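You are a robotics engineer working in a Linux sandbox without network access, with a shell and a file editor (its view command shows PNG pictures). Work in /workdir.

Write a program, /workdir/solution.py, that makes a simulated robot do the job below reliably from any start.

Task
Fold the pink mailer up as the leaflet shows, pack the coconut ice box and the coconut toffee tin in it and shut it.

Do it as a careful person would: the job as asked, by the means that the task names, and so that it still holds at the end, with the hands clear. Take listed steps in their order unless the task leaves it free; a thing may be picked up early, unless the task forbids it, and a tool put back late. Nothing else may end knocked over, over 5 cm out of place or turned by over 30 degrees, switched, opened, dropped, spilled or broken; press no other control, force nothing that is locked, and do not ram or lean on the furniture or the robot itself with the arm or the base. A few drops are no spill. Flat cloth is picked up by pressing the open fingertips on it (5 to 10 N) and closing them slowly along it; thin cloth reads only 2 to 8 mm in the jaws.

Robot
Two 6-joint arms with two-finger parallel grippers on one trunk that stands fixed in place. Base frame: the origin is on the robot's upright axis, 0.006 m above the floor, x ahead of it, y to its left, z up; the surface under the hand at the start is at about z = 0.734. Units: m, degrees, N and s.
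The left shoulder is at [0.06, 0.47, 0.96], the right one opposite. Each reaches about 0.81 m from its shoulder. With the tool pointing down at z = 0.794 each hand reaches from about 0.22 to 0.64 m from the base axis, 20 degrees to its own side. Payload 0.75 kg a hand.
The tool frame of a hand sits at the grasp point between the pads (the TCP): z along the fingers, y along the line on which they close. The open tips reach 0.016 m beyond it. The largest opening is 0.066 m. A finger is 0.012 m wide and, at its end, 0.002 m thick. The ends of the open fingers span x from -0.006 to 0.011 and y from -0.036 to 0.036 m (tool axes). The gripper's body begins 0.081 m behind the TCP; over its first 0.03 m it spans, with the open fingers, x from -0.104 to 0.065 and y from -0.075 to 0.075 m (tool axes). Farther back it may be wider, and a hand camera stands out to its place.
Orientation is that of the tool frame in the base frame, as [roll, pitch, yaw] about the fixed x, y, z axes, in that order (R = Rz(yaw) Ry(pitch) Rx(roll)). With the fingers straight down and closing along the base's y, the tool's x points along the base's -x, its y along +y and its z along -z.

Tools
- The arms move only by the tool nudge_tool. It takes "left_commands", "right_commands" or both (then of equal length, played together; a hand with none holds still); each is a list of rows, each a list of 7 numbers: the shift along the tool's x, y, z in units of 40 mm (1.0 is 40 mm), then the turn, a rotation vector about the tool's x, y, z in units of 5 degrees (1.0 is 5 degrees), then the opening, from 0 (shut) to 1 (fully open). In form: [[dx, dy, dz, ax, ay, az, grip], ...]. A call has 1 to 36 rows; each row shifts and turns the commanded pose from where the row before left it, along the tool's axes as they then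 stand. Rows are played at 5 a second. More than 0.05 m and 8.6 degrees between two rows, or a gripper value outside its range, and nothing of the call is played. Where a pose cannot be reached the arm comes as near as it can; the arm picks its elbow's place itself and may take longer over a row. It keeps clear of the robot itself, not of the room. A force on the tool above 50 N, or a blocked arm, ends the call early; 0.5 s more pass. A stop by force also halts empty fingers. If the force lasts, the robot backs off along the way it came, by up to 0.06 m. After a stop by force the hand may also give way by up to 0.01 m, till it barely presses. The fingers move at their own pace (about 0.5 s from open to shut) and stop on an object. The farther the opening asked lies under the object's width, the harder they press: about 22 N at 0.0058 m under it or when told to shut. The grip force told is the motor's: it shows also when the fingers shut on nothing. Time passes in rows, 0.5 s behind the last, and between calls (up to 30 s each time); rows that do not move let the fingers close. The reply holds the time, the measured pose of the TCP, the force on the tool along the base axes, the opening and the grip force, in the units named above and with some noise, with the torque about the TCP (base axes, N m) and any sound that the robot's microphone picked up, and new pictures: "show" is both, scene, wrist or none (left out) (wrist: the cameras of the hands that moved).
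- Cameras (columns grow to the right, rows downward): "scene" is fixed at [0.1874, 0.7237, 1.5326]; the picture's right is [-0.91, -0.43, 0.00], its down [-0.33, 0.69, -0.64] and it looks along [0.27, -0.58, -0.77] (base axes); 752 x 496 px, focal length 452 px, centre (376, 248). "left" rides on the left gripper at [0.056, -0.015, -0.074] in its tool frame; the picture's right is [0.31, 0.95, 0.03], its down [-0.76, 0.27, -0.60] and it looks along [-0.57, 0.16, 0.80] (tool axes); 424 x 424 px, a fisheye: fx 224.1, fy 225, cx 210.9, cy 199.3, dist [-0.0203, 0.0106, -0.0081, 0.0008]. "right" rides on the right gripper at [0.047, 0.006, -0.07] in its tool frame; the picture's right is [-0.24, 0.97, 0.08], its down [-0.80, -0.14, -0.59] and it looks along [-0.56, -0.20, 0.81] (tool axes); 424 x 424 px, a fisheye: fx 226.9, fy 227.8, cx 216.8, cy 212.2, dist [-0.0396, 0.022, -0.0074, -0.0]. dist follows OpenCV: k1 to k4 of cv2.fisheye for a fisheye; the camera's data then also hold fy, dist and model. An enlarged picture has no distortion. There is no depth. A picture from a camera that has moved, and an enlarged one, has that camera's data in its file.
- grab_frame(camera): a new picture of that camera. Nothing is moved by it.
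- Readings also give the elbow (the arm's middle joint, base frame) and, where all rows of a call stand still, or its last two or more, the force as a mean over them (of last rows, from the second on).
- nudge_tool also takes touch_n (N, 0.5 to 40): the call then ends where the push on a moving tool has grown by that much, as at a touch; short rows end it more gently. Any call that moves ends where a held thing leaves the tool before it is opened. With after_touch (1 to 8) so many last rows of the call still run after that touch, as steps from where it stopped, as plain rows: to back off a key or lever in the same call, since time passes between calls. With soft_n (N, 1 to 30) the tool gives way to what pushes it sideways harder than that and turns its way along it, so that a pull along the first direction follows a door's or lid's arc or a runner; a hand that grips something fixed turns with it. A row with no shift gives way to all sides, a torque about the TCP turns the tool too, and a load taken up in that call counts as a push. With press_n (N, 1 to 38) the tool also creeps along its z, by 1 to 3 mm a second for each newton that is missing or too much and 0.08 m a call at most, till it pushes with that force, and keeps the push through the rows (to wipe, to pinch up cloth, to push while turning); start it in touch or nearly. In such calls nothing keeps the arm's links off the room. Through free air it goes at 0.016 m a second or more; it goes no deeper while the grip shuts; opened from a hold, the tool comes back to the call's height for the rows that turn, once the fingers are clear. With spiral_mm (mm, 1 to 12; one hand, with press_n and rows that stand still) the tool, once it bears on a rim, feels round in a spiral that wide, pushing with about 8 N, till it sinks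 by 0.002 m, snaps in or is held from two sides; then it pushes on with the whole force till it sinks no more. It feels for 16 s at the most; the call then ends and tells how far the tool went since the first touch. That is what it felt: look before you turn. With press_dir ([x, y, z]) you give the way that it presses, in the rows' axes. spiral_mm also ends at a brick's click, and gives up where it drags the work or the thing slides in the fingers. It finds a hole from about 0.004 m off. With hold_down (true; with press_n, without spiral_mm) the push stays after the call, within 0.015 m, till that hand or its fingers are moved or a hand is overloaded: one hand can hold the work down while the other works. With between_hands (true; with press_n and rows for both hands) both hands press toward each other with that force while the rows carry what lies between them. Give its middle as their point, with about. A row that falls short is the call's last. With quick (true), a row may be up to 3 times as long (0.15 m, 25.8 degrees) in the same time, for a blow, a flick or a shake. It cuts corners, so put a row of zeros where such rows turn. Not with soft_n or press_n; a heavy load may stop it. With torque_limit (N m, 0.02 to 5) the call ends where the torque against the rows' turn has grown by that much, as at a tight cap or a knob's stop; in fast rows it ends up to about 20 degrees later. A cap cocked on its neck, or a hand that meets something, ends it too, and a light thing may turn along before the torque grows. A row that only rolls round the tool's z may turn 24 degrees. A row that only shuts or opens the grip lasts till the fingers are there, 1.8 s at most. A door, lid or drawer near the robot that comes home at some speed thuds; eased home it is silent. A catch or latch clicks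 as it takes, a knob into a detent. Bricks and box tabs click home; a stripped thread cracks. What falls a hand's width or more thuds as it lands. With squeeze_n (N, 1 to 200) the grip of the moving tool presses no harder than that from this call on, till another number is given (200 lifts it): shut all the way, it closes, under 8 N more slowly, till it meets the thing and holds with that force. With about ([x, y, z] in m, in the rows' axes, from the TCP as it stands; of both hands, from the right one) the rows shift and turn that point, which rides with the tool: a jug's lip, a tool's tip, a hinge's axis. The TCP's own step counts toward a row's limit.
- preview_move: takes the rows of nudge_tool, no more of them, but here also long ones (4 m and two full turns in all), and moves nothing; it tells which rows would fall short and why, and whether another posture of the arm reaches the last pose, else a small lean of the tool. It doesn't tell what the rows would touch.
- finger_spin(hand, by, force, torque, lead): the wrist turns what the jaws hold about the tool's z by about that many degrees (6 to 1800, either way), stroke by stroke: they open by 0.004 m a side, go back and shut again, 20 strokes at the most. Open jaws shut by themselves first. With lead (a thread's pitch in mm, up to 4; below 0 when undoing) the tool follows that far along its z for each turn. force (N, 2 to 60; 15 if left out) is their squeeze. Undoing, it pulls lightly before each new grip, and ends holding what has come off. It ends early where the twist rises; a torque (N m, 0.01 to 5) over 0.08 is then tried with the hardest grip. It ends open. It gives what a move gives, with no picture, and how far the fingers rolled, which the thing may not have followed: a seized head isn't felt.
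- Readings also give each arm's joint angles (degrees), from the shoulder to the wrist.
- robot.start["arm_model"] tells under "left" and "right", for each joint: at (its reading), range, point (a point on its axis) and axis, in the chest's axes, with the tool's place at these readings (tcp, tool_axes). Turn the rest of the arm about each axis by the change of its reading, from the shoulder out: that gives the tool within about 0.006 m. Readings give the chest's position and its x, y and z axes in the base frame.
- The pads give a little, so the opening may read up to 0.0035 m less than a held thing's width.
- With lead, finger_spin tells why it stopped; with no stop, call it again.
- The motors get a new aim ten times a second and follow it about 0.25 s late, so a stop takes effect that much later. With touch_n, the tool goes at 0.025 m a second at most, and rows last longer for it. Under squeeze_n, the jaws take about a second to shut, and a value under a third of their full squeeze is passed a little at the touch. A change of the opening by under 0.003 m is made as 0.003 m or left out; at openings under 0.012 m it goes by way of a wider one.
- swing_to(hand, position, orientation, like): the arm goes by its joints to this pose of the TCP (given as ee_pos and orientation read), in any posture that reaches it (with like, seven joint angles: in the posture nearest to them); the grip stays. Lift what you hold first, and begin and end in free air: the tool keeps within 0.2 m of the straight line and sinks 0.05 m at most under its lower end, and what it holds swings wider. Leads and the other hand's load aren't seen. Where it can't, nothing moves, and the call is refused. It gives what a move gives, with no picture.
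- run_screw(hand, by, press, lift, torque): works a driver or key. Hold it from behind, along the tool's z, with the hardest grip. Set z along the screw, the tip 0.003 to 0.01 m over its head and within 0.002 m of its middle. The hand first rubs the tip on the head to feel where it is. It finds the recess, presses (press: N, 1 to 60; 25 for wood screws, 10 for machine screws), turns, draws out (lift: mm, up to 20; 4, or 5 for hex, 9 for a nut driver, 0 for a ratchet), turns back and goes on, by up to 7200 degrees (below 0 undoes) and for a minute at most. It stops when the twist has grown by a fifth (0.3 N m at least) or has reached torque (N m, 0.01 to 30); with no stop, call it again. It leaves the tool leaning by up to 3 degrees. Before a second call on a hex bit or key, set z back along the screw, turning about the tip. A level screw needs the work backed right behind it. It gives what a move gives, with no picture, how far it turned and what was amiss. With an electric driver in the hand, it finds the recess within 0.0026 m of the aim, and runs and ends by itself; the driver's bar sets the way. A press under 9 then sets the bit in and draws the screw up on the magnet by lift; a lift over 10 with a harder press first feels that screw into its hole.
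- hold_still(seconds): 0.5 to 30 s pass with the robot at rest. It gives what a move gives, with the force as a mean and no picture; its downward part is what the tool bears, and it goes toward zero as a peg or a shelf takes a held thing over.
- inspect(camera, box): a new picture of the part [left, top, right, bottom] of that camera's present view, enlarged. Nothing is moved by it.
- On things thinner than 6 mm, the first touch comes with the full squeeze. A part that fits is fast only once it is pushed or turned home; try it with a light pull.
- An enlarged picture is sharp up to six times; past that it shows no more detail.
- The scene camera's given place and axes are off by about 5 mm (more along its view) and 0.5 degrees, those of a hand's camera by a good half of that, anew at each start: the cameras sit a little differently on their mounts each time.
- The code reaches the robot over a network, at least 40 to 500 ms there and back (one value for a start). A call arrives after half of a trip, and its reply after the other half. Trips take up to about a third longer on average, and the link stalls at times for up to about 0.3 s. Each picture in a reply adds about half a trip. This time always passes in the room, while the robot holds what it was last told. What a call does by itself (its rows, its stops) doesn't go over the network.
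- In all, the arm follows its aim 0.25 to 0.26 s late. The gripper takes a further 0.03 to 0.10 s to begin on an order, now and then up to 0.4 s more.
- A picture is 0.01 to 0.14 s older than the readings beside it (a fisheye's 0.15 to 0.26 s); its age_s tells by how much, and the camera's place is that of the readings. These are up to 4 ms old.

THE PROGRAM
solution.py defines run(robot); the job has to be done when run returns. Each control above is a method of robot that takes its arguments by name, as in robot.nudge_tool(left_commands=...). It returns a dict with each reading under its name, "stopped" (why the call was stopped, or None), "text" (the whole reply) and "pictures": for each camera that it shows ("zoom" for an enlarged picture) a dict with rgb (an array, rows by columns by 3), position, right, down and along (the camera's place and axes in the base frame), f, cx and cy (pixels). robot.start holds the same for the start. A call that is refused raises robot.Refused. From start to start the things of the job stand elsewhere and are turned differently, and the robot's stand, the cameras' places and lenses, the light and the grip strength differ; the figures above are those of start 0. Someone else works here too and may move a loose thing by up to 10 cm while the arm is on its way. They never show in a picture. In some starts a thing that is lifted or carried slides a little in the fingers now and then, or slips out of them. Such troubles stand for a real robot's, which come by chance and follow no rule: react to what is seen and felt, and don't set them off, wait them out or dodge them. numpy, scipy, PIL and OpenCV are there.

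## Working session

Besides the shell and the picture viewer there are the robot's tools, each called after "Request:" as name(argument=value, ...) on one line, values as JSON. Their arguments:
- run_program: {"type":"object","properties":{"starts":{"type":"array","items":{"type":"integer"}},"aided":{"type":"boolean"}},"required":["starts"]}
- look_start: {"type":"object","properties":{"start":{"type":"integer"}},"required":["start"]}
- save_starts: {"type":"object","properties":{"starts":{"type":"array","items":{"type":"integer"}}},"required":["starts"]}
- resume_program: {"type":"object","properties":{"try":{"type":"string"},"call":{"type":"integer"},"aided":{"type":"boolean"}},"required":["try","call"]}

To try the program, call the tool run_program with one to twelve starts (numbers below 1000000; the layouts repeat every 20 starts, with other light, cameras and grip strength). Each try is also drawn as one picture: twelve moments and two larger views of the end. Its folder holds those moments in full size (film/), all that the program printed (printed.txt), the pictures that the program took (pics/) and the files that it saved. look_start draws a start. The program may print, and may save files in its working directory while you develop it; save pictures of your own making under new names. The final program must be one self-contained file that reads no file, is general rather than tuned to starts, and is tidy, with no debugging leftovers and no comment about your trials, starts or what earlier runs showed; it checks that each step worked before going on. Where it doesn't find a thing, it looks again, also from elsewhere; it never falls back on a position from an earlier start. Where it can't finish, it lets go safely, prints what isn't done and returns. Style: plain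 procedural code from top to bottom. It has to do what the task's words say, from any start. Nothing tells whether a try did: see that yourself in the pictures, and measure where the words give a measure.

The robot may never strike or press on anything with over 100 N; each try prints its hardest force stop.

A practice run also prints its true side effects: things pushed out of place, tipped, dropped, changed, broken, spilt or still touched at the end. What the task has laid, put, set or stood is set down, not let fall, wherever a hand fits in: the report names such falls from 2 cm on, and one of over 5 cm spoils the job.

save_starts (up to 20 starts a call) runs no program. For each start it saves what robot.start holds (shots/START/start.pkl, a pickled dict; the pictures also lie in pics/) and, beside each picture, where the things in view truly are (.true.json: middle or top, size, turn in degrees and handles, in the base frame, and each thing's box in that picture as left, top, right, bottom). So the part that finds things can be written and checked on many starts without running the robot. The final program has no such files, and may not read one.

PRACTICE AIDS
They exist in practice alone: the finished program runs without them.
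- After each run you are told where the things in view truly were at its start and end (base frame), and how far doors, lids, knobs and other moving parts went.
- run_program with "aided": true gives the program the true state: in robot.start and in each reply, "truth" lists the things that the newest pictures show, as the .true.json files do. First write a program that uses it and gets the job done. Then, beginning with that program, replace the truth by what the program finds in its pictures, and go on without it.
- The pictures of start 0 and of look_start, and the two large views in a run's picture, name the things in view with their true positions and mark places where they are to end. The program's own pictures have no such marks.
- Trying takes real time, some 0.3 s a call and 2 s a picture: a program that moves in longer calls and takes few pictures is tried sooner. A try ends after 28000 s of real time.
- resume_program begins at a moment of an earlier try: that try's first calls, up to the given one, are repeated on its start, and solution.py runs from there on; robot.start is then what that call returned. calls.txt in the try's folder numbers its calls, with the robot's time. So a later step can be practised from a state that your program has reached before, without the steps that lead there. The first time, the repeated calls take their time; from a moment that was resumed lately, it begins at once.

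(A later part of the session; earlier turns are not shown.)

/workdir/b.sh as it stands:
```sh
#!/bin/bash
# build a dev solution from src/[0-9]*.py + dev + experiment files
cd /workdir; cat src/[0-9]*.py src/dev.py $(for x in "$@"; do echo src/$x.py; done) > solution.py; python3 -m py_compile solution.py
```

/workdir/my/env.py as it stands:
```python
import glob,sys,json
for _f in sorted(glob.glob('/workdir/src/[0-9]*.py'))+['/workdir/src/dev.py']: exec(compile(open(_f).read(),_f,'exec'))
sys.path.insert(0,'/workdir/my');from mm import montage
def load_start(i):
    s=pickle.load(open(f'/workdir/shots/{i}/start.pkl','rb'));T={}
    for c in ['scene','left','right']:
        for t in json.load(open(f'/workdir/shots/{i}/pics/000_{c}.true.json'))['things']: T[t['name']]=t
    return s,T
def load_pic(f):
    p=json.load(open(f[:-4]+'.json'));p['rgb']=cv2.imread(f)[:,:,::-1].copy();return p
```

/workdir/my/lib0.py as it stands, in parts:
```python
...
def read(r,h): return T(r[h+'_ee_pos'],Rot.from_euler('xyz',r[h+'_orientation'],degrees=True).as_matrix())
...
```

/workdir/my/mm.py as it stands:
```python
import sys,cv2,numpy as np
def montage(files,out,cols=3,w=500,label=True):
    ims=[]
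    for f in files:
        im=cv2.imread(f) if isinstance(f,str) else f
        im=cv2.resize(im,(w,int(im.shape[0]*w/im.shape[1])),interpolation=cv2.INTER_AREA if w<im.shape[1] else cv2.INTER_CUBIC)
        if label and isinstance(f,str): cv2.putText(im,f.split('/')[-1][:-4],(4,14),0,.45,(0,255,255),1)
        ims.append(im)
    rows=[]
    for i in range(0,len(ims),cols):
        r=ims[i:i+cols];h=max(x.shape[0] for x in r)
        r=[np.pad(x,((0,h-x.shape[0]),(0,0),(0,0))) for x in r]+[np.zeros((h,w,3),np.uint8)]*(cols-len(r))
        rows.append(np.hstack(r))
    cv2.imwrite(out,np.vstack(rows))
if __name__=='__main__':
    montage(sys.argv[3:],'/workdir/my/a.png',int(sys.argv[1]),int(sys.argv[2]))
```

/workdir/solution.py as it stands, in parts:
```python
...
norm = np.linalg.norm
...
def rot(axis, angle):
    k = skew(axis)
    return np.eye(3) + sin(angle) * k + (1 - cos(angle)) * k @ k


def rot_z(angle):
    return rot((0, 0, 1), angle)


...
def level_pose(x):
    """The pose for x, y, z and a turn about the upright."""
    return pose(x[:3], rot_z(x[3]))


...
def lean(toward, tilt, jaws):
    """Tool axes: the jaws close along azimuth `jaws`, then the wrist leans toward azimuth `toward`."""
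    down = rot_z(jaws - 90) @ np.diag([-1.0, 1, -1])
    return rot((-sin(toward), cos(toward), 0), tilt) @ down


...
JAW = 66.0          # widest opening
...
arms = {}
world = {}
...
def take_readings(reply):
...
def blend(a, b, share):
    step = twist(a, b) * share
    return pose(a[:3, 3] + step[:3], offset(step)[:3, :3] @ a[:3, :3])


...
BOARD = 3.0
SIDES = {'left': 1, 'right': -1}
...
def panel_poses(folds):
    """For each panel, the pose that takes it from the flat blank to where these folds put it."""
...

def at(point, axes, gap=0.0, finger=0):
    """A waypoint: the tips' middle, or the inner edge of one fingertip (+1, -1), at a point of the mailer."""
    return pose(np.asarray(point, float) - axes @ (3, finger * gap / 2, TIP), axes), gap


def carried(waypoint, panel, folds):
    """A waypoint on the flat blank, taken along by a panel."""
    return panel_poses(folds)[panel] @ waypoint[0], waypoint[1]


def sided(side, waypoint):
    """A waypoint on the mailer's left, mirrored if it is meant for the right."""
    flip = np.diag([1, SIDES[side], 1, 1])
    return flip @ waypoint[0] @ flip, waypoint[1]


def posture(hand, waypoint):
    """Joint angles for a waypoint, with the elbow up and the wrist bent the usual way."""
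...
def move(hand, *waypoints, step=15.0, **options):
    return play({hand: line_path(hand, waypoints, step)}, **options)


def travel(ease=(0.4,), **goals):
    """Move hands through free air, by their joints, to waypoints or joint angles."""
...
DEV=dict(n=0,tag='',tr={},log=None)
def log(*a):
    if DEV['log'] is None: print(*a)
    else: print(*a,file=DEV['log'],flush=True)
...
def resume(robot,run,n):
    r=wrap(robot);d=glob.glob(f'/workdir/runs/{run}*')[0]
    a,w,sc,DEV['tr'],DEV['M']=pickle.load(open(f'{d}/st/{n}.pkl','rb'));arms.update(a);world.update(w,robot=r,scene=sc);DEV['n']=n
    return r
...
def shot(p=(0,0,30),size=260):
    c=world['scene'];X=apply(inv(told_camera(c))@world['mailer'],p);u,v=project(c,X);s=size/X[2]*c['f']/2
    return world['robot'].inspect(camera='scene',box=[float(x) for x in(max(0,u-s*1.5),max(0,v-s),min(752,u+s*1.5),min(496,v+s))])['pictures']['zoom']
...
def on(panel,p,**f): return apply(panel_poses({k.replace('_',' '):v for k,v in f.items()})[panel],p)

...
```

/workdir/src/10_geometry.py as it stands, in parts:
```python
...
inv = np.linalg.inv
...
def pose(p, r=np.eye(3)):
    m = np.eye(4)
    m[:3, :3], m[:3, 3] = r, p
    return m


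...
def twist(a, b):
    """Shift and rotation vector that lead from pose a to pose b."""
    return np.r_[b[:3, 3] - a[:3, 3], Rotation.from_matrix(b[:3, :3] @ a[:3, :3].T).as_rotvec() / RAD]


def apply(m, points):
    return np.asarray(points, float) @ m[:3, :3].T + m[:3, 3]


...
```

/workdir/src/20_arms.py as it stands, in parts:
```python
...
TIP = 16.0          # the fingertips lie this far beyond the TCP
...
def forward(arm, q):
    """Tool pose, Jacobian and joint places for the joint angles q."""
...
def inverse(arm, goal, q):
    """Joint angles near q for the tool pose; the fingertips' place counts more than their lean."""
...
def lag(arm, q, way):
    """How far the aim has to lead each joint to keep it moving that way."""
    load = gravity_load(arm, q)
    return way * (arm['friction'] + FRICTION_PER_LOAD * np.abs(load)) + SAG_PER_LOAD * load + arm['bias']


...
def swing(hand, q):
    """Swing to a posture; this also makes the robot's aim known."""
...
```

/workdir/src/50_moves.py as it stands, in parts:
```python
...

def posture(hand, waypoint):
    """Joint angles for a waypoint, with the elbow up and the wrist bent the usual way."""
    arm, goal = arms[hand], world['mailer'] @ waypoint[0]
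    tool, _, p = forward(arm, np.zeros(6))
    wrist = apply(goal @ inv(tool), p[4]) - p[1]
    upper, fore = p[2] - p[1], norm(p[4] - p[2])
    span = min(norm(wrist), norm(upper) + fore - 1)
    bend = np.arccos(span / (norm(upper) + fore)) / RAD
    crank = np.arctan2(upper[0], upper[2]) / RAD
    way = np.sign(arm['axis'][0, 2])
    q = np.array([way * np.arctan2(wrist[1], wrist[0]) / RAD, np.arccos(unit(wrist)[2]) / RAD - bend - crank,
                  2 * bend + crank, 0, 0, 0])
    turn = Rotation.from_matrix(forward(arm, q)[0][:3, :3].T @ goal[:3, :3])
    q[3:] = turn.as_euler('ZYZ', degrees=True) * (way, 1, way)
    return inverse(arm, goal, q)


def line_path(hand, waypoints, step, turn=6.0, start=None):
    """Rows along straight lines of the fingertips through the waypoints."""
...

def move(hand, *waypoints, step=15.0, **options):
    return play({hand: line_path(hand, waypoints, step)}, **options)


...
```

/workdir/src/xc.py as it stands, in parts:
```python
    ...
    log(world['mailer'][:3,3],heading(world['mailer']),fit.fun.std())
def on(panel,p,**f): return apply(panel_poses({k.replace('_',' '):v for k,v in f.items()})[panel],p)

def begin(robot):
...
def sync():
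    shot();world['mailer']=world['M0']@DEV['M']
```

```bash
cd /workdir && W=330 ./L; python3 my/mm.py 3 420 runs/015*/pics/*zoom.png
```

```text
/workdir/runs/015_start18
76 160s  l [186.  102.6  38.9] err [ 0.8 -2.2 -1.9] F [-5  3  2] w66.1 [26 41 86 29 44 12] 
76 160s  r [  -0. -185.   34.] err [0.9 0.5 1. ] F [ 0 -1  2] w66.1 [  40   29  114   56   30 -102] 
77 162s  r [  -0. -185.    1.] err [-0.2  1.9  6.4] F [-7 -8 16] w66.1 [  39   33  114   63   28 -111] 
78 164s  l [186.  101.6  13.9] err [ 2.5 -2.4  1.2] F [-2  1  3] w66.1 [26 44 86 31 42 10] 
79 166s  l [186.   91.6  13.9] err [2.5 6.7 0.4] F [-6  9  6] w66.1 [26 44 85 30 42 11] 
80 168s  l [186.   84.9  38.1] err [ 5.3 10.4 -3.5] F [ 1  7 -3] w66.1 [27 42 84 28 45 14] 
      T 81 ([0.325, 0.062, 0.739], 5.0, 3) LW=8 RFE=1 RBE=1 RO=1 RT=1 RI=1
82 171s  l [186.   67.9  56.3] err [-0.2  0.9 -0.8] F [-2  3  0] w66.1 [29 41 81 26 47 19] 
      T 83 ([0.328, 0.062, 0.733], 4.0, 0) LW=6 RFE=1 RBE=1
84 175s  l [186.   98.3  17.8] err [0.5 0.2 0.6] F [-4  2  2] w30.2 [ 15  54  81  65  63 -27] 
      T 85 ([0.328, 0.062, 0.733], 4.0, 0) LW=5 RFE=1 RBE=1
86 177s  l [182.5  98.3  35.6] err [0.8 0.9 1.1] F [ 6 -2 -4] w0.0 [ 16  48  88  68  58 -36] 
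87 182s  l [ 58. 103. 131.] err [-0.3  1.  -1. ] F [ 3  0 -5] w0.0 [  19   30  129  104   71 -156] 
89 184s  l [ 36.4 103.  127.2] err [-0.4  0.3  0.1] F [ 3 -2 -5] w0.0 [  20   29  133  107   72 -160] 
      T 90 ([0.328, 0.062, 0.733], 4.0, 0) RFE=1 RBE=1
91 187s  l [ 17.4 103.  116.2] err [ 0.1 -0.2 -0.1] F [ 2 -1  2] w0.0 [  22   30  136  110   73 -164] 
93 189s  l [  3.2 103.1  99.5] err [-1.3  1.6 -0.6] F [2 0 1] w0.0 [  23   33  138  110   73 -166] 
95 191s  l [ -4.4 103.1  78.9] err [-1.8  0.5 -1.6] F [-1  1  3] w0.0 [  23   37  136  110   73 -165] 
97 196s  l [ 90.9 103.  121.4] err [-0.9 -0.5  0.1] F [-4  1  3] w0.0 [  15   37  117   94   75 -119] 
98 198s  l [ 90.9 103.  121.4] err [-0.7 -0.6 -0.4] F [-3  1  3] w40.0 [  15   37  116   94   75 -119] 
      T 99 ([0.328, 0.062, 0.733], 4.0, 0) LW=5 RFE=1 RBE=1
```

View /workdir/my/a.png

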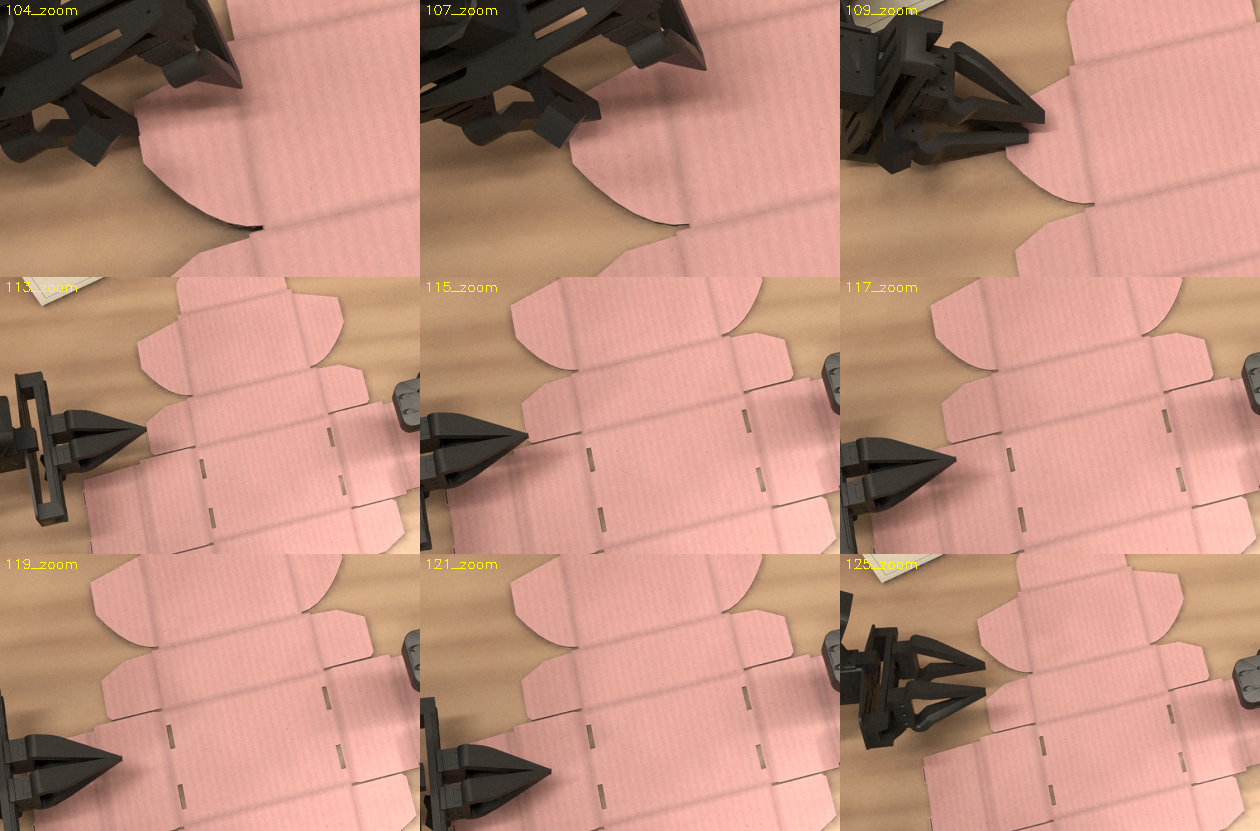

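```bash
cd /workdir && cat > my/t.py <<'E'
exec(open('/workdir/my/env.py').read())
fs=sorted(glob.glob('runs/010*/st/*.pkl'),key=lambda f:int(f.split('/')[-1][:-4]))
for f in fs:
    a,w,sc,tr,M=pickle.load(open(f,'rb'));r=w['reply'];arm=a['left']
    p=apply(inv(w['mailer'])@forward(arm,arm['read']+arm['zero'])[0],(0,0,TIP));pp=apply(inv(w['mailer'])@forward(arm,arm['q'])[0],(0,0,TIP))
    if p[1]<100: print(f.split('/')[-1],p,p-pp,w['mailer'][:3,:3].T@r['left_contact_force'],tr.get('left back ear'))
E
python3 my/t.py
```

```text
46.pkl [81.2 83.6 48.4] [-0.8  2.1 -0.1] [-5.   3.5  1.8] 90.2
49.pkl [80.  83.4 49.2] [-2.   1.9  0.7] [-3.8  4.3  1.2] 45.1
50.pkl [80.  83.4 49.2] [-2.   1.9  0.7] [-3.8  4.3  1.2] 90.6
53.pkl [79.8 82.5 48.4] [-2.2  1.  -0.1] [-2.4  3.8  0. ] 47.6
54.pkl [79.8 82.5 48.4] [-2.2  1.  -0.1] [-2.4  3.8  0. ] 91.8
57.pkl [80.  82.2 47.7] [-2.   0.7 -0.8] [-4.6  3.   0.7] 49.6
58.pkl [80.  82.2 47.7] [-2.   0.7 -0.8] [-4.6  3.   0.7] 91.9
59.pkl [80.  82.2 47.7] [-2.   0.7 -0.8] [-4.6  3.   0.7] 91.9
62.pkl [79.2 84.2 47.8] [-2.8  2.7 -0.7] [-2.3  3.4  2. ] 53.5
63.pkl [79.2 84.2 47.8] [-2.8  2.7 -0.7] [-2.3  3.4  2. ] 90.0
64.pkl [79.2 84.2 47.8] [-2.8  2.7 -0.7] [-2.3  3.4  2. ] 90.0
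67.pkl [83.  84.2 49.1] [1.  2.7 0.6] [-2.7  4.8  1.5] 53.5
68.pkl [83.  84.2 49.1] [1.  2.7 0.6] [-2.7  4.8  1.5] 90.0
69.pkl [83.  84.2 49.1] [1.  2.7 0.6] [-2.7  4.8  1.5] 90.0
70.pkl [83.  84.2 49.1] [1.  2.7 0.6] [-2.7  4.8  1.5] 90.0
75.pkl [79.6 84.3 47.1] [-2.4  2.8 -1.4] [-4.3  3.2  1. ] 53.5
76.pkl [79.6 84.3 47.1] [-2.4  2.8 -1.4] [-4.3  3.2  1. ] 90.0
77.pkl [81.  42.3 27.7] [-1.   2.3  1.4] [-2.4  5.7  1.5] 90.0
78.pkl [81.  42.3 27.7] [-1.   2.3  1.4] [-2.4  5.7  1.5] 148.3
79.pkl [81.  80.4 49.1] [-1.  -1.1  0.6] [ 3.7 -3.9 -3.5] 148.3
80.pkl [81.  80.4 49.1] [-1.  -1.1  0.6] [ 3.7 -3.9 -3.5] 94.4
83.pkl [79.8 83.2 47.6] [-2.2  1.7 -0.9] [-4.5  3.3  1.4] 77.3
84.pkl [79.8 83.2 47.6] [-2.2  1.7 -0.9] [-4.5  3.3  1.4] 91.4
85.pkl [81.5 42.2 28.6] [-0.5  2.1  2.3] [-3.9  4.3  2. ] 91.4
86.pkl [81.5 42.2 28.6] [-0.5  2.1  2.3] [-3.9  4.3  2. ] 148.0
87.pkl [81.5 42.2 28.6] [-0.5  2.1  2.3] [-3.9  4.3  2. ] 148.0
88.pkl [80.7 81.4 50.7] [-1.3 -0.1  2.2] [ 3.8 -3.6 -2.6] 148.0
89.pkl [80.7 81.4 50.7] [-1.3 -0.1  2.2] [ 3.8 -3.6 -2.6] 93.0
92.pkl [83.5 83.6 47.5] [ 1.5  2.1 -1. ] [-2.1  3.7  1. ] 87.1
93.pkl [83.5 83.6 47.5] [ 1.5  2.1 -1. ] [-2.1  3.7  1. ] 91.2
94.pkl [81.3 34.9 11.7] [-0.7  1.2  2.2] [-2.7  5.3  2.4] 91.2
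95.pkl [81.3 34.9 11.7] [-0.7  1.2  2.2] [-2.7  5.3  2.4] 169.3
96.pkl [81.3 81.6 48.2] [-0.7  0.1 -0.3] [ 4.4 -3.3 -2. ] 169.3
97.pkl [81.3 81.6 48.2] [-0.7  0.1 -0.3] [ 4.4 -3.3 -2. ] 94.2
100.pkl [79.2 83.9 48.3] [-2.8  2.4 -0.2] [-3.5  3.  -0.1] 94.0
101.pkl [79.2 83.9 48.3] [-2.8  2.4 -0.2] [-3.5  3.  -0.1] 94.0
102.pkl [81.  33.6  9.1] [-1.   0.5  4.4] [-7.   6.9  6.6] 94.0
103.pkl [81.  33.6  9.1] [-1.   0.5  4.4] [-7.   6.9  6.6] 172.0
104.pkl [80.2 82.5 48.1] [-1.8  1.  -0.4] [ 3.6 -3.8 -3.2] 172.0
105.pkl [80.2 82.5 48.1] [-1.8  1.  -0.4] [ 3.6 -3.8 -3.2] 98.1
```

```bash
cd /workdir
cat > src/x3.py <<'E'
S=lambda a,d,z=0:at(on('left back ear',(82,132.5-d,0),left_back_ear=a)+(0,0,z),lean(90,15,90),JAW,1)
G=lambda b,e,gap,az=70,v=108:carried(at((88,v,1.5),lean(az,90,az),gap),'left back ear',{'back':b,'left back ear':e})
W=lambda b,l,gap,az=70,v=100:carried(at((186,v,1.5),lean(az,90,az),gap),'left wing',{'back':b,'lid':l})
H=lambda z,v=-185,j=180:at((0,v,z+4),lean(-90,30,j),JAW)
def run(robot):
    robot=resume(robot,'011',75);h='left'
    travel(left=S(0,-6,25),right=H(30,-60));move('right',H(-3,-60),step=5)
    move(h,S(0,-5),step=5);move(h,S(0,5),*[S(a,6) for a in range(10,81,10)],step=4);shot((80,100,0),150)
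    move(h,S(60,-10),S(40,-25),G(0,42,30,v=150),G(0,42,30),step=10);shot((80,100,0),200);move(h,G(0,45,0),step=8)
    if arms[h]['width']<.5: log('width',arms[h]['width'])
    move('right',H(30,-60),H(30));move('right',H(-3),step=5)
    for b,e in ((45,30),(90,0),(130,-20),(172,-45)):
        b0,e0=DEV.get('be',(0,45));DEV['be']=b,e
        ok=move(h,*[G(*x,0,np.interp(x[0],(0,90),(70,70))) for x in np.linspace((b0,e0),(b,e),6)[1:]],step=5);shot((40,30,60),300)
        if not ok: return
    move(h,G(150,-30,0),G(120,-15,0),G(90,0,0),G(90,0,40),G(90,0,40,v=170));shot((60,50,100),300)
    b=DEV['tr']['back'];move(h,W(b,0,50,v=170),W(b,0,50),W(b,0,0))
    for l in (-30,-60): move(h,W(90,l+15,0),W(90,l,0),step=6);shot((80,50,110),150)
    move(h,W(90,-25,0),W(90,-25,50));shot((80,50,110),150)
E
./b.sh xc x3; cat > my/t.py <<'E'
exec(open('/workdir/solution.py').read())
a,w,*_=pickle.load(open('runs/011_start18/st/75.pkl','rb'));arms.update(a);world.update(w)
B=np.array([(x,y,z) for x in(-45,30) for y in(-75,75) for z in(-81,-110)]+[(65,y,-75) for y in(-25,15)]+[(-110,y,z) for y in(-22,22) for z in(-100,-140)])
for wp in (G(0,42,0),G(45,30,0),G(90,0,0),G(130,-20,0),G(172,-45,0),W(95,0,0),W(90,-60,0)): q,e=posture('left',wp);print(q.round(),norm(e).round(1),apply(wp[0],B)[:,2].min().round())
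E
python3 my/t.py
```

```text
[ 20.  45.  99.  64.  60. -31.] 0.0 15.0
[  23.   35.  126.  111.   46. -110.] 0.0 29.0
[  18.   44.  125.  109.   66. -169.] 0.1 6.0
[ 21.  39. 128. 107.  57. 152.] 0.0 15.0
[ 38.  28. 137. 144.  32.  94.] 0.0 36.0
[  21.   23.  133.  108.   61. -161.] 0.0 101.0
[ 12.  48.  99.  85.  82. -85.] 0.0 37.0
```

```bash
cd /workdir && python3 - <<'E'
p='src/50_moves.py';s=open(p).read()
s=s.replace("def posture(hand, waypoint):","def posture(hand, waypoint, flipped=False):").replace("and the wrist bent the usual way","and the wrist bent the usual or the other way")
s=s.replace("    return inverse(arm, goal, q)\n","    if flipped:\n        q[3:] = q[3] % 360 - 180, -q[4], q[5] % 360 - 180\n    return inverse(arm, goal, q)\n")
s=s.replace("def move(hand,",'''def best_posture(hand, waypoints):
    """The posture for the first waypoint from which the arm follows the others best, and how badly it does."""
    arm, options = arms[hand], []
    for flipped in (False, True):
        first, miss = posture(hand, waypoints[0], flipped)
        q, worst = first, norm(miss)
        for waypoint in waypoints[1:]:
            q = line_path(hand, [waypoint], 30, 15, (q, waypoint[1]))[-1][0]
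            worst = max(worst, norm(twist(forward(arm, q)[0], world['mailer'] @ waypoint[0])))
        options.append((worst + 0.002 * np.abs(first - arm['q']).sum(), first, worst))
    return min(options, key=lambda option: option[0])[1:]


def approach(hand, *waypoints):
    q = best_posture(hand, waypoints)[0]
    arm = arms[hand]
    read = q - arm['zero']
    swing(hand, read + lag(arm, read, np.sign(read - arm['read'])))
    arm['q'] = q


def move(hand,''')
open(p,'w').write(s)
p='src/x3.py';s=open(p).read()
s=s.replace("az=70,v=108","az=60,v=106").replace("(70,70)","(60,60)").replace("travel(left=S(0,-6,25),right=H(30,-60))","approach(h,S(0,-6,25),G(0,45,0),G(45,30,0),G(90,0,0),G(130,-20,0),G(172,-45,0));travel(right=H(30,-60))").replace("G(0,42,","G(0,48,").replace("G(0,45,0),step","G(0,48,0),step").replace("(0,45))","(0,48))")
open(p,'w').write(s)
E
./b.sh xc x3; cat >> my/t.py <<'E'
print(best_posture('left',[S(0,-6,25),G(0,45,0),G(45,30,0),G(90,0,0),G(130,-20,0),G(172,-45,0)]))
print(best_posture('left',[G(0,45,0),G(45,30,0),G(90,0,0),G(130,-20,0),G(172,-45,0)]))
E
python3 my/t.py
```

```text
[ 19.  51.  88.  57.  72. -24.] 0.0 3.0
[ 23.  34. 119.  89.  43. -89.] 0.0 39.0
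[  21.   38.  126.  106.   54. -162.] 0.0 25.0
[ 26.  33. 132. 118.  47. 148.] 0.0 27.0
[ 45.  29. 139. 170.  36.  76.] 1.3 26.0
[  21.   23.  133.  108.   61. -161.] 0.0 101.0
[ 12.  48.  99.  85.  82. -85.] 0.0 37.0
(array([ 35.6,  30.4, 105.8,  19.8,  35.6,  25.4]), np.float64(18.322470565266705))
(array([  20.2,   50.6,   87.4, -125.7,  -70.8,  159.9]), np.float64(0.0028875545796998693))
```

```bash
cd /workdir && python3 - <<'E'
p='src/x3.py';s=open(p).read()
s=s.replace("az=60,v=106","az=64,v=106").replace("(60,60)","(64,64)").replace("approach(h,S(0,-6,25),G(0,45,0),G(45,30,0),G(90,0,0),G(130,-20,0),G(172,-45,0));travel(right=H(30,-60))","travel(left=S(0,-6,25),right=H(30,-60))").replace("G(0,48,","G(0,55,").replace("(0,48))","(0,55))")
s=s.replace("S(40,-25),G(0,55,30,v=150),G(0,55,30),step=10)","S(40,-25),UP(G(0,55,40,v=150)),step=20);approach(h,UP(G(0,55,40,v=150)),G(0,55,0),G(45,30,0),G(90,0,0),G(130,-20,0),G(172,-45,0));move(h,G(0,55,40,v=150),G(0,55,40))")
s="UP=lambda w,z=70:(pose((0,0,z))@w[0],w[1])\n"+s
open(p,'w').write(s)
E
./b.sh xc x3
```

```text
(no output)
```

Request:
resume_program(try="011_start18", call=75, aided=true)

```text
start 18: the program ran to its end; ended at 218 s after 29 calls; force stops 0; side effects: gift right inner is still touched; gift left dust is still touched; picture: runs/016_start18/film.png
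truly, at the start (base frame, m): pink mailer middle [0.323, 0.063, 0.733], turned -85.0 degrees; coconut ice box middle [0.456, -0.249, 0.745], turned -77.0 degrees; pink mailer inside top [0.327, 0.063, 0.734], turned -85.0 degrees; coconut toffee tin middle [0.392, -0.268, 0.745], turned -129.0 degrees; black sweets tray middle [0.434, -0.258, 0.737], turned -94.0 degrees; pink mailer back wall middle [0.411, 0.071, 0.733], turned to -0.0 degrees (shut 90.0, open 0.0); pink mailer left outer wall middle [0.312, 0.177, 0.733], turned to -0.0 degrees (shut 90.0, open 0.0); pink mailer left back ear middle [0.399, 0.175, 0.733], turned to 0.0 degrees (shut 90.0, open 0.0); pink mailer front wall middle [0.236, 0.054, 0.733], turned to 0.0 degrees (shut 90.0, open 0.0); pink mailer left wall top middle [0.309, 0.212, 0.733], turned to 0.0 degrees (shut 90.0, open 0.0); pink mailer left front ear middle [0.227, 0.159, 0.733], turned to -0.0 degrees (shut 90.0, open 0.0); pink mailer left inner wall middle [0.306, 0.246, 0.733], turned to 0.0 degrees (shut 90.0, open 0.0); pink mailer right inner wall middle [0.34, -0.121, 0.733], turned to 0.0 degrees (shut 90.0, open 0.0); pink mailer right outer wall middle [0.334, -0.052, 0.733], turned to -0.0 degrees (shut 90.0, open 0.0); pink mailer right back ear middle [0.419, -0.034, 0.733], turned to 0.0 degrees (shut 90.0, open 0.0); pink mailer lid middle [0.497, 0.079, 0.733], turned to -0.0 degrees (shut 90.0, open 0.0)
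truly, at the end (base frame, m): pink mailer middle [0.322, 0.061, 0.734], turned -84.0 degrees; coconut ice box middle [0.456, -0.249, 0.745], turned -77.0 degrees; pink mailer inside top [0.326, 0.062, 0.736], turned -84.0 degrees; coconut toffee tin middle [0.392, -0.268, 0.745], turned -129.0 degrees; pink mailer right inner wall middle [0.34, -0.122, 0.733], turned to 1.5 degrees (shut 90.0, open 0.0); pink mailer right wall top middle [0.337, -0.088, 0.733], turned to 1.0 degrees (shut 90.0, open 0.0); pink mailer left lid wing middle [0.428, 0.169, 0.835], turned to -1.8 degrees (shut 90.0, open 0.0); pink mailer right outer wall middle [0.333, -0.053, 0.734], turned to -3.4 degrees (shut 90.0, open 0.0); pink mailer left back ear middle [0.384, 0.173, 0.758], turned to -3.2 degrees (shut 90.0, open 0.0); pink mailer right back ear middle [0.41, -0.034, 0.759], turned to -18.5 degrees (shut 90.0, open 0.0); pink mailer lid middle [0.436, 0.074, 0.837], turned to -1.9 degrees (shut 90.0, open 0.0); pink mailer right front ear middle [0.246, -0.051, 0.736], turned to 0.6 degrees (shut 90.0, open 0.0); pink mailer tuck flap middle [0.478, 0.08, 0.908], turned to 0.0 degrees (shut 90.0, open 0.0); pink mailer back wall middle [0.393, 0.069, 0.762], turned to 61.2 degrees (shut 90.0, open 0.0); pink mailer left outer wall middle [0.311, 0.176, 0.733], turned to 0.9 degrees (shut 90.0, open 0.0); pink mailer left wall top middle [0.307, 0.211, 0.733], turned to 0.2 degrees (shut 90.0, open 0.0)
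truly, parts that move: pink mailer back wall turns from 90 (shut) to 0 (open) degrees: -0 at the start, -0 to 151.9 on the way, 61.2 at the end; pink mailer left outer wall turns from 90 (shut) to 0 (open) degrees: -0 at the start, -0 to 1.9 on the way, 0.9 at the end; pink mailer left back ear turns from 90 (shut) to 0 (open) degrees: 0 at the start, -40.7 to 81.4 on the way, -3.2 at the end; pink mailer front wall turns from 90 (shut) to 0 (open) degrees: 0 at the start, 0 to 0 on the way, 0 at the end; pink mailer left wall top turns from 90 (shut) to 0 (open) degrees: 0 at the start, 0 to 0.2 on the way, 0.2 at the end; pink mailer left front ear turns from 90 (shut) to 0 (open) degrees: -0 at the start, -0 to 1.4 on the way, 1.4 at the end; pink mailer left inner wall turns from 90 (shut) to 0 (open) degrees: 0 at the start, 0 to 0.1 on the way, 0.1 at the end; pink mailer right inner wall turns from 90 (shut) to 0 (open) degrees: 0 at the start, 0 to 3.2 on the way, 1.5 at the end
```

```bash
cd /workdir && W=330 ./L; python3 my/mm.py 3 420 runs/016*/pics/*zoom.png
```

```text
/workdir/runs/016_start18
76 160s  l [ 82.  106.6  33.5] err [-0.3 -0.7 -1.4] F [-4  3  2] w66.1 [ 37  30 105  17  36  29] 
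76 160s  r [ -0. -60.  34.] err [-0.2  0.7 -1.3] F [-3 -4  2] w66.1 [ 52  40  92  41  31 -74] 
77 162s  r [ -0. -60.   1.] err [-0.1  2.6  6.2] F [-6 -7 11] w66.1 [ 52  43  92  46  29 -80] 
78 164s  l [ 82.  105.6   8.5] err [-0.  -0.5 -0.8] F [-3  3  4] w66.1 [ 37  34 105  19  33  28] 
79 170s  l [82.  57.7 55.6] err [0.9 0.2 5.2] F [-4  6  8] w66.1 [42 31 97 14 42 38] 
      T 80 ([0.323, 0.062, 0.733], 5.0, 0) LBE=81
81 173s  l [ 88.  120.2 128.8] err [-1.3  0.6  0.3] F [-4  2  1] w40.0 [22 31 92 40 74  3] 
83 179s  l [88.  94.9 22.8] err [0.  0.2 0.5] F [-3  2  1] w40.0 [  25   46   89 -135  -64  174] 
      T 84 ([0.323, 0.063, 0.733], 5.0, 0) LBE=40
85 181s  l [88.  94.9 22.8] err [ 1.2  0.8 -2.1] F [-4  6  2] w2.0 [  25   46   89 -135  -64  174] 
86 184s  r [  -0. -185.   34.] err [-0.4 -0.4  0.5] F [ 4  4 -4] w66.1 [  39   29  115   56   30 -103] 
87 186s  r [  -0. -185.    1.] err [1.2 1.1 6.4] F [-7 -7 16] w66.1 [  39   33  114   63   28 -111] 
88 189s  l [ 69.6 102.5  33. ] err [-0.4  0.3 -0.9] F [ 2 -3  0] w2.0 [ 25  34 122 -84 -43  87] 
      T 89 ([0.322, 0.061, 0.734], 6.0, 0) back=44 LBE=30 RO=-1 RI=1
90 192s  l [ 56.5 106.   33. ] err [-0.9 -0.4 -0.3] F [-4  2  4] w2.0 [ 21  40 126 -74 -59  20] 
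      T 91 ([0.322, 0.061, 0.733], 6.0, 0) back=88 RFE=1
92 195s  l [ 43.1 104.4  31.3] err [-1.3 -0.4 -0.9] F [ 2 -2 -6] w2.0 [ 26  35 130 -69 -51 -26] 
      T 93 ([0.322, 0.061, 0.733], 6.0, 0) back=128 LBE=-20 RFE=1
94 198s  l [27.9 98.4 24.1] err [7.3 1.  6. ] F [4 2 2] w4.8 [ 43  28 138 -23 -33 -90] 
      T 95 ([0.322, 0.061, 0.734], 6.0, 1) back=152 LBE=-41 LO=1 RFE=1 RBE=-42 RO=-3 RT=1 RI=1
96 204s  l [ 56.5 170.   33. ] err [ 1.5 -0.1 -0.9] F [ 2 -1 -4] w40.3 [  9  40 129 -85 -63  17] 
      T 97 ([0.322, 0.061, 0.733], 6.0, 0) LBE=-3 LO=1 RFE=1 RBE=-18 RO=-0 RI=0
98 206s  l [-13.6 169.1  51.8] err [0. 0. 0.] F [2 0 2] w46.5 [ 17  43 151 -55 -81 -48] ["left hand out of reach, approached as far as the arm can: row 8 (row 8: the arm would meet the robot's body; short by 0.012 m and 6.0 degrees)"]
99 212s  l [ 89.6 100.  122.1] err [-4.5  1.6  0.1] F [-4  1  2] w0.0 [ 16  34 114 -94 -70  69] 
      T 100 ([0.322, 0.061, 0.733], 6.0, 0) back=68 LBE=-3 LO=1 RFE=1 RBE=-19 RO=-2 RT=0 RI=1
101 215s  l [113.9 100.   97.8] err [-3.6  2.  -0.7] F [-4  1  3] w0.0 [ 14  47  99 -98 -82  99] 
      T 102 ([0.322, 0.061, 0.736], 6.0, 2) back=50 lid=-3 LBE=-3 LO=2 LW=-5 RFE=1 RBE=-21 RO=-7 RT=2 RI=3
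103 218s  l [ 84.5 100.  124.8] err [-2.4  2.4 -0.9] F [ 4 -2 -3] w50.1 [ 17  32 117 -92 -68  63] 
      T 104 ([0.322, 0.061, 0.734], 6.0, 1) back=61 lid=-2 LBE=-3 LO=1 LW=-2 RFE=1 RBE=-19 RO=-3 RT=1 RI=2
```

View /workdir/my/a.png

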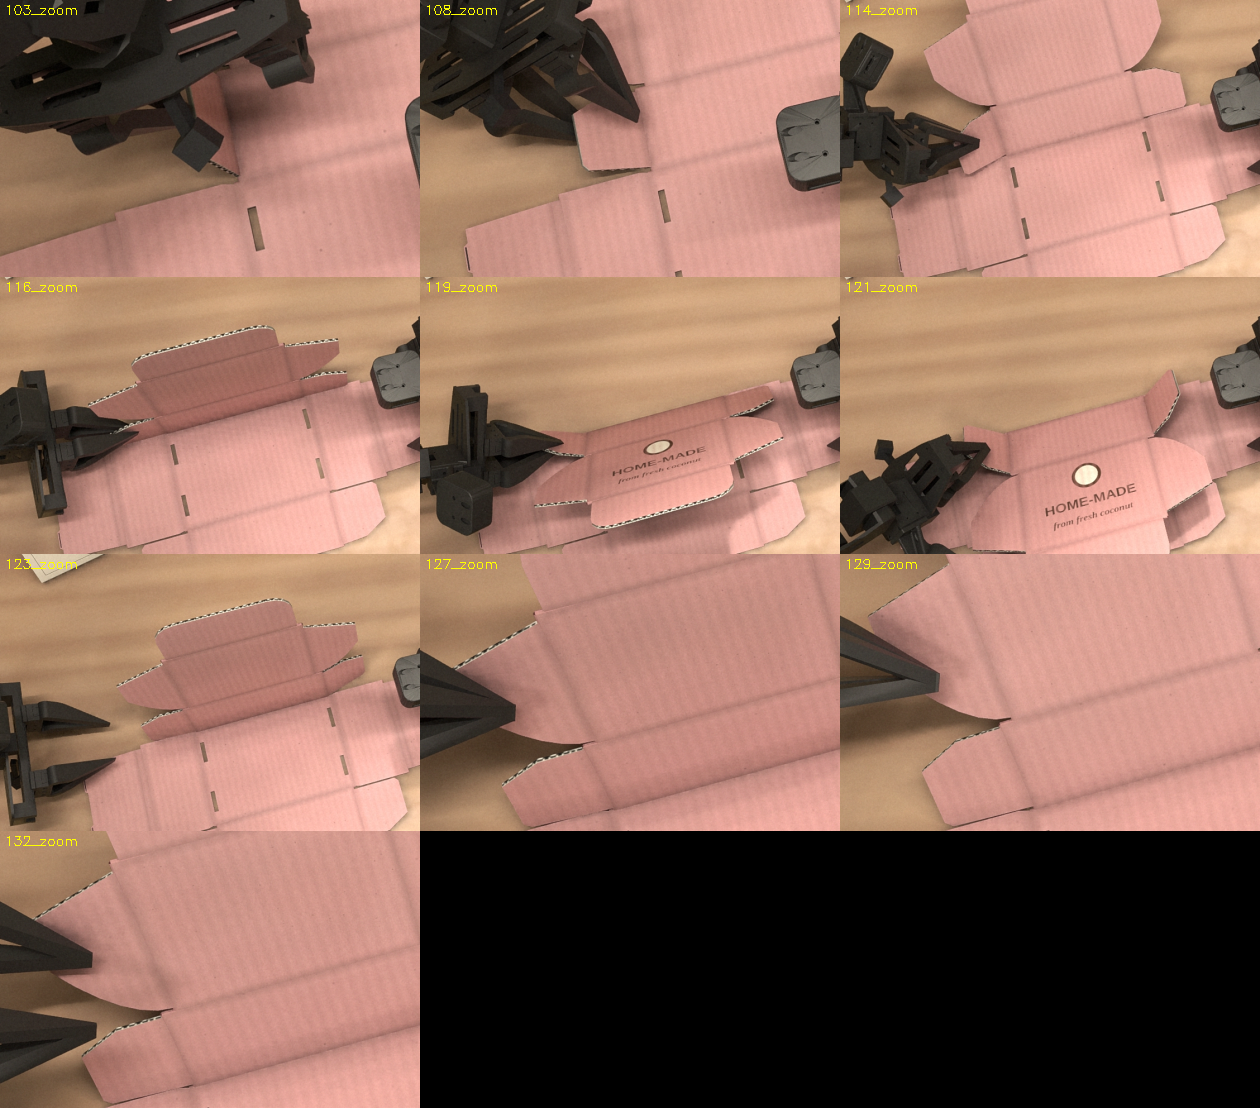

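```bash
cd /workdir
cat > src/60_fold.py <<'E'
# ---------------------------------------------------------------- folding

def on(panel, point, folds):
    return apply(panel_poses(folds)[panel], point)


def shifted(waypoint, u=0.0, v=0.0, z=0.0):
    return pose((u, v, z)) @ waypoint[0], waypoint[1]


def opened(waypoint, gap):
    return waypoint[0], gap


PIN = at((0, -142, BOARD + 3), lean(-90, 38, 180), 56)


def pin_blank():
    """The right hand presses the right outer wall on the table."""
    approach('right', shifted(PIN, v=-40, z=90), PIN)
    move('right', shifted(PIN, z=15), step=25)
    move('right', shifted(PIN, z=-6), step=5)


def unpin_blank():
    move('right', shifted(PIN, z=15), shifted(PIN, v=-40, z=90), step=25)


def ear_edge(angle, depth):
    return at(on('left back ear', (82, 132.5 - depth, 0), {'left back ear': angle}), lean(90, 15, 90), JAW, 1)


def ear_grip(wall, gap=0.0, v=106):
    ear = np.interp(wall, (0, 45, 90, 125, 152), (55, 30, 0, -18, -41))
    return carried(at((88, v, BOARD / 2), lean(64, 90, 64), gap), 'left back ear', {'back': wall, 'left back ear': ear})


def lift_back_ear():
    start = ear_edge(0, -6)
    approach('left', shifted(start, z=80), start)
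    move('left', shifted(start, z=12), step=25)
    move('left', start, ear_edge(0, 5), *[ear_edge(a, 6) for a in range(10, 81, 10)], step=4)
    peek((80, 100, 20), 200)
    move('left', ear_edge(60, -10), ear_edge(40, -25), shifted(ear_grip(0, 40, 150), z=70), step=20)


def raise_back_wall():
    approach('left', shifted(ear_grip(0, 40, 150), z=70), *[ear_grip(a) for a in (0, 45, 90, 125, 152)])
    move('left', ear_grip(0, 40, 150), ear_grip(0, 40), ear_grip(0))
    move('left', *[ear_grip(a) for a in np.linspace(10, 156, 16)], step=6)
    take_readings(world['robot'].hold_still(seconds=12))
    peek((40, 0, 20), 200)
    move('left', *[ear_grip(a) for a in range(140, 89, -10)], step=6)


def carry(hand, goal):
    """Slide the mailer, which this hand holds, to a new pose on the table."""
    arm = arms[hand]
    held = inv(world['mailer']) @ forward(arm, arm['q'])[0]
    route = [(inv(world['mailer']) @ blend(world['mailer'], goal, k / 4) @ held, arm['gap']) for k in range(1, 5)]
    move(hand, *route, step=8)
    world['mailer'] = goal


def front_edge(angle, radius, gap=JAW, tilt=15):
    return at(on('front', (-56.5 - radius, -50, 0), {'front': angle}), lean(180, tilt, 180), gap, 1)


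def lift_front_wall():
    start = front_edge(0, 70)
    approach('left', shifted(start, v=100, z=130), start)
    move('left', shifted(start, z=100), shifted(start, z=12), step=25)
    move('left', start, front_edge(0, 55), step=4)
    move('left', *[front_edge(a, 55) for a in range(10, 81, 10)], step=5)
    peek((-60, -50, 20), 200)
    move('left', front_edge(60, 75), front_edge(40, 85))


def raise_front_wall():
    push = [front_edge(a, r, gap, tilt) for a, r, gap, tilt in (
        (10, 75, JAW, 15), (14, 58, JAW, 15), (30, 52, JAW, 15), (50, 50, JAW, 15), (70, 50, 50, 15), (90, 50, 40, 15),
        (110, 50, 32, 18), (130, 50, 32, 22), (145, 50, 32, 25), (156, 50, 32, 25))]
    move('left', *push, step=6)
    take_readings(world['robot'].hold_still(seconds=12))
    peek((-30, 0, 20), 200)
    move('left', *push[:3:-1], shifted(push[4], z=70), shifted(push[4], v=200, z=100), step=15)


def wall_grip(side, gap=0.0, back=0.0):
    axes = lean(90, 40, 180)
    return sided(side, at((-56.5, 38, 38) - back * axes[:, 2], axes @ rot_z(180), gap))


def grip_front_wall(side):
    approach(side, wall_grip(side, 50, 150), wall_grip(side))
    move(side, wall_grip(side, 50, 40), step=25)
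    move(side, wall_grip(side, 50), wall_grip(side), step=10)


def release_front_wall(side):
    move(side, wall_grip(side, 40), wall_grip(side, 40, 150), step=25)


def ear_push(side, end, angle, radius=42):
    """One fingertip on the outside of a standing ear, the other finger behind the ear's wall."""
    s = 1 if end == 'back' else -1
    ear = 'left ' + end + ' ear'
    point = on(ear, (s * 83, 80 + radius, 0), {end: 90, ear: angle})
    behind = np.interp(angle, (90, 130), (70, 58.5))
    return sided(side, at(point, lean(90, 55, 0), max(behind - s * point[0], 0), -s))


def fold_ear(side, end, angle):
    start = ear_push(side, end, -35)
    sweep = [ear_push(side, end, a) for a in np.linspace(-35, angle, 14)]
    out = 70 * SIDES[side]
    approach(side, shifted(start, v=out, z=50), *sweep[::4])
    move(side, start, step=25)
    move(side, *sweep, step=7)
    take_readings(world['robot'].hold_still(seconds=5))
    peek((0, 60 * SIDES[side], 30), 200)
    move(side, *sweep[:7:-1], shifted(sweep[8], v=out, z=50), step=15)


def side_edge(side, angle, depth):
    return sided(side, at(on('left inner', (0, 214.3 - depth, 0), {'left outer': angle}), lean(90, 20, 90), JAW, 1))


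def lift_side(side):
    start = side_edge(side, 0, -6)
    approach(side, shifted(start, z=90), start)
    move(side, shifted(start, z=12), step=25)
    move(side, start, side_edge(side, 0, 4), side_edge(side, 5, 4), step=4)
    move(side, *[side_edge(side, a, 4) for a in range(15, 76, 10)], step=8)
    peek((0, 110 * SIDES[side], 50), 250)
    move(side, side_edge(side, 60, -12), side_edge(side, 40, -25))


def side_push(side, outer, top, inner, radius, tilt, gap):
    folds = {'left outer': outer, 'left top': top, 'left inner': inner}
    return sided(side, at(on('left inner', (-8, 153.3 + radius, 0), folds), rot((0, 1, 0), -14) @ lean(90, tilt, 270), gap, 1))


def roll_side(side):
    path = [side_push(side, *key) for key in (
        (10, 0, 0, 85, 55, 0), (13, 0, 0, 50, 55, 0), (30, 0, 0, 42, 55, 0), (50, 0, 0, 38, 55, 0), (70, 0, 0, 38, 45, 0),
        (90, 0, 0, 38, 35, 0), (90, 30, 0, 38, 30, 25), (90, 60, 0, 38, 25, 48), (90, 90, 0, 38, 22, 52),
        (90, 90, 25, 38, 16, 46), (90, 90, 50, 38, 9, 35), (90, 90, 70, 38, 4, 23), (90, 90, 90, 38, 0, 9))]
    approach(side, shifted(path[0], z=90), *path[::3])
    move(side, *path[:6], step=10)
    peek((0, 80 * SIDES[side], 50), 200)
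    move(side, *path[6:9], step=6)
    peek((0, 60 * SIDES[side], 40), 200)
    move(side, *path[9:], step=4)
    peek((0, 60 * SIDES[side], 30), 200)
    move(side, shifted(path[-1], z=-6), step=2)
    move(side, shifted(opened(path[-1], 25), z=-6), shifted(opened(path[-1], 25), z=70), shifted(opened(path[-1], 25), v=120 * SIDES[side], z=100))
    peek((0, 60 * SIDES[side], 30), 200)


E
python3 - <<'E'
p='/workdir/src/xc.py';s=open(p).read()
s=s.replace("def on(panel,p,**f): return apply(panel_poses({k.replace('_',' '):v for k,v in f.items()})[panel],p)\n","peek=shot\n")
open(p,'w').write(s)
E
cat > src/x3.py <<'E'
def run(robot):
    robot=resume(robot,'011',75);h='left'
    pin_blank();lift_back_ear();raise_back_wall();unpin_blank()
    carry('left',level_pose((385,75,world['mailer'][2,3],0)))
    move('left',ear_grip(90,30),ear_grip(90,30,170),shifted(ear_grip(90,30,170),z=80));sync()
    pin_blank();lift_front_wall();sync();raise_front_wall();unpin_blank();sync()
E
./b.sh xc x3; cat > my/t.py <<'E'
exec(open('/workdir/solution.py').read())
a,w,*_=pickle.load(open('runs/011_start18/st/75.pkl','rb'));arms.update(a);world.update(w)
world['mailer']=level_pose((385,75,730,0))
print(best_posture('left',[front_edge(0,70),front_edge(156,50,32,25)]),best_posture('right',[PIN]))
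for s in SIDES:
    print(wall_grip(s)[0][:3,0],ear_push(s,'back',0)[0][:3,0],side_push(s,90,90,90,38,0,9)[0][:3,0])
    print(best_posture(s,[wall_grip(s)]),best_posture(s,[ear_push(s,'back',a) for a in (-35,90,170)]),best_posture(s,[side_edge(s,0,0),side_edge(s,75,0)]),best_posture(s,[side_push(s,10,0,0,85,55,0),side_push(s,90,0,0,38,35,0),side_push(s,90,90,90,38,0,9)]),sep='\n')
E
python3 my/t.py
```

```text
(array([ 68.5,  42.5,  87.8, 160.4, -45.8,  -8.3]), np.float64(0.0016337551729331372)) (array([  40. ,   41.2,  101.5,   70.9,   29.9, -111.5]), np.float64(0.002838453308986019))
[-0.   0.8 -0.6] [-0.   0.6 -0.8] [ 1.  -0.   0.2]
(array([ 39.4,  28.7, 121. , -93.9, -29.8,  51.5]), np.float64(0.0016341256443921605))
(array([  14.7,   44.4,  101.5,   79.3,   53.7, -137.8]), np.float64(0.005038994086570464))
(array([ 22.8,  28.1, 119.2,  38.5,  30.5, -10.4]), np.float64(0.0032475724890277764))
(array([ -3.6,  35.5, 132.6, -92. , -55.8, -92.6]), np.float64(15.441839098496137))
[-0.  -0.8 -0.6] [-0.  -0.6 -0.8] [1.  0.  0.2]
(array([ 54.1,  41.5,  92.9,  64. ,  24.8, -90.9]), np.float64(0.0022705156165603625))
(array([  32.2,   51.6,   84.3,   82.9,   44.3, -122.5]), np.float64(0.0022409357140646827))
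(array([41.3, 37.5, 99. , 28. , 33.2, 19. ]), np.float64(0.005600133380382327))
(array([ 24.9,  37. , 126.5, -66.7, -48.1, -88.7]), np.float64(20.244167158223078))
```

```bash
cd /workdir && python3 - <<'E'
p='src/60_fold.py';s=open(p).read()
s=s.replace("axes = lean(90, 40, 180)","axes = lean(90, 40, 0)").replace("axes @ rot_z(180), gap","axes, gap")
s=s.replace("radius, tilt, gap):","radius, tilt, gap, jaws=270):").replace("(-8, 153.3","(-15, 153.3").replace("rot((0, 1, 0), -14) @ lean(90, tilt, 270)","lean(90, tilt, jaws)")
a=s.index("        (10, 0, 0, 85");b=s.index("    approach(side, shifted(path[0]")
s=s[:a]+'''        (10, 0, 0, 85, 55, 0, 0), (13, 0, 0, 50, 55, 0, 0), (30, 0, 0, 42, 55, 0, 0), (50, 0, 0, 38, 50, 0, 0),
        (70, 0, 0, 38, 40, 0, 340), (88, 0, 0, 42, 22, 0, 290), (90, 30, 0, 42, 18, 20, 280), (90, 60, 0, 38, 16, 48),
        (90, 90, 0, 38, 16, 50), (90, 90, 25, 38, 13, 45), (90, 90, 50, 38, 8, 35), (90, 90, 70, 38, 4, 23), (90, 90, 90, 38, 0, 9))]
'''+s[b:]
s=s.replace("*path[::3])","*path)")
open(p,'w').write(s)
E
./b.sh xc x3; cat > my/t.py <<'E'
exec(open('/workdir/solution.py').read())
a,w,*_=pickle.load(open('runs/011_start18/st/75.pkl','rb'));arms.update(a);world.update(w)
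for m in ((385,75,730,0),(385,130,730,10),(385,0,730,-10)):
  world['mailer']=level_pose(m)
  for s in SIDES: print([posture(s,side_push(s,*k))[0][5].round().item() for k in ((10, 0, 0, 85, 55, 0, 0),(70, 0, 0, 38, 40, 0, 340), (88, 0, 0, 42, 22, 0, 290), (90, 30, 0, 42, 18, 20, 280), (90, 60, 0, 38, 16, 48),(90, 90, 90, 38, 0, 9))])
E
python3 my/t.py
```

```text
[-160.0, -136.0, -142.0, -143.0, -152.0, -134.0]
[-154.0, -113.0, -120.0, -123.0, -132.0, -123.0]
[-169.0, -143.0, -139.0, -139.0, -147.0, -128.0]
[-136.0, -107.0, -125.0, -130.0, -139.0, -132.0]
[-146.0, -128.0, -143.0, -145.0, -154.0, -140.0]
[-169.0, -125.0, -115.0, -118.0, -127.0, -117.0]
```

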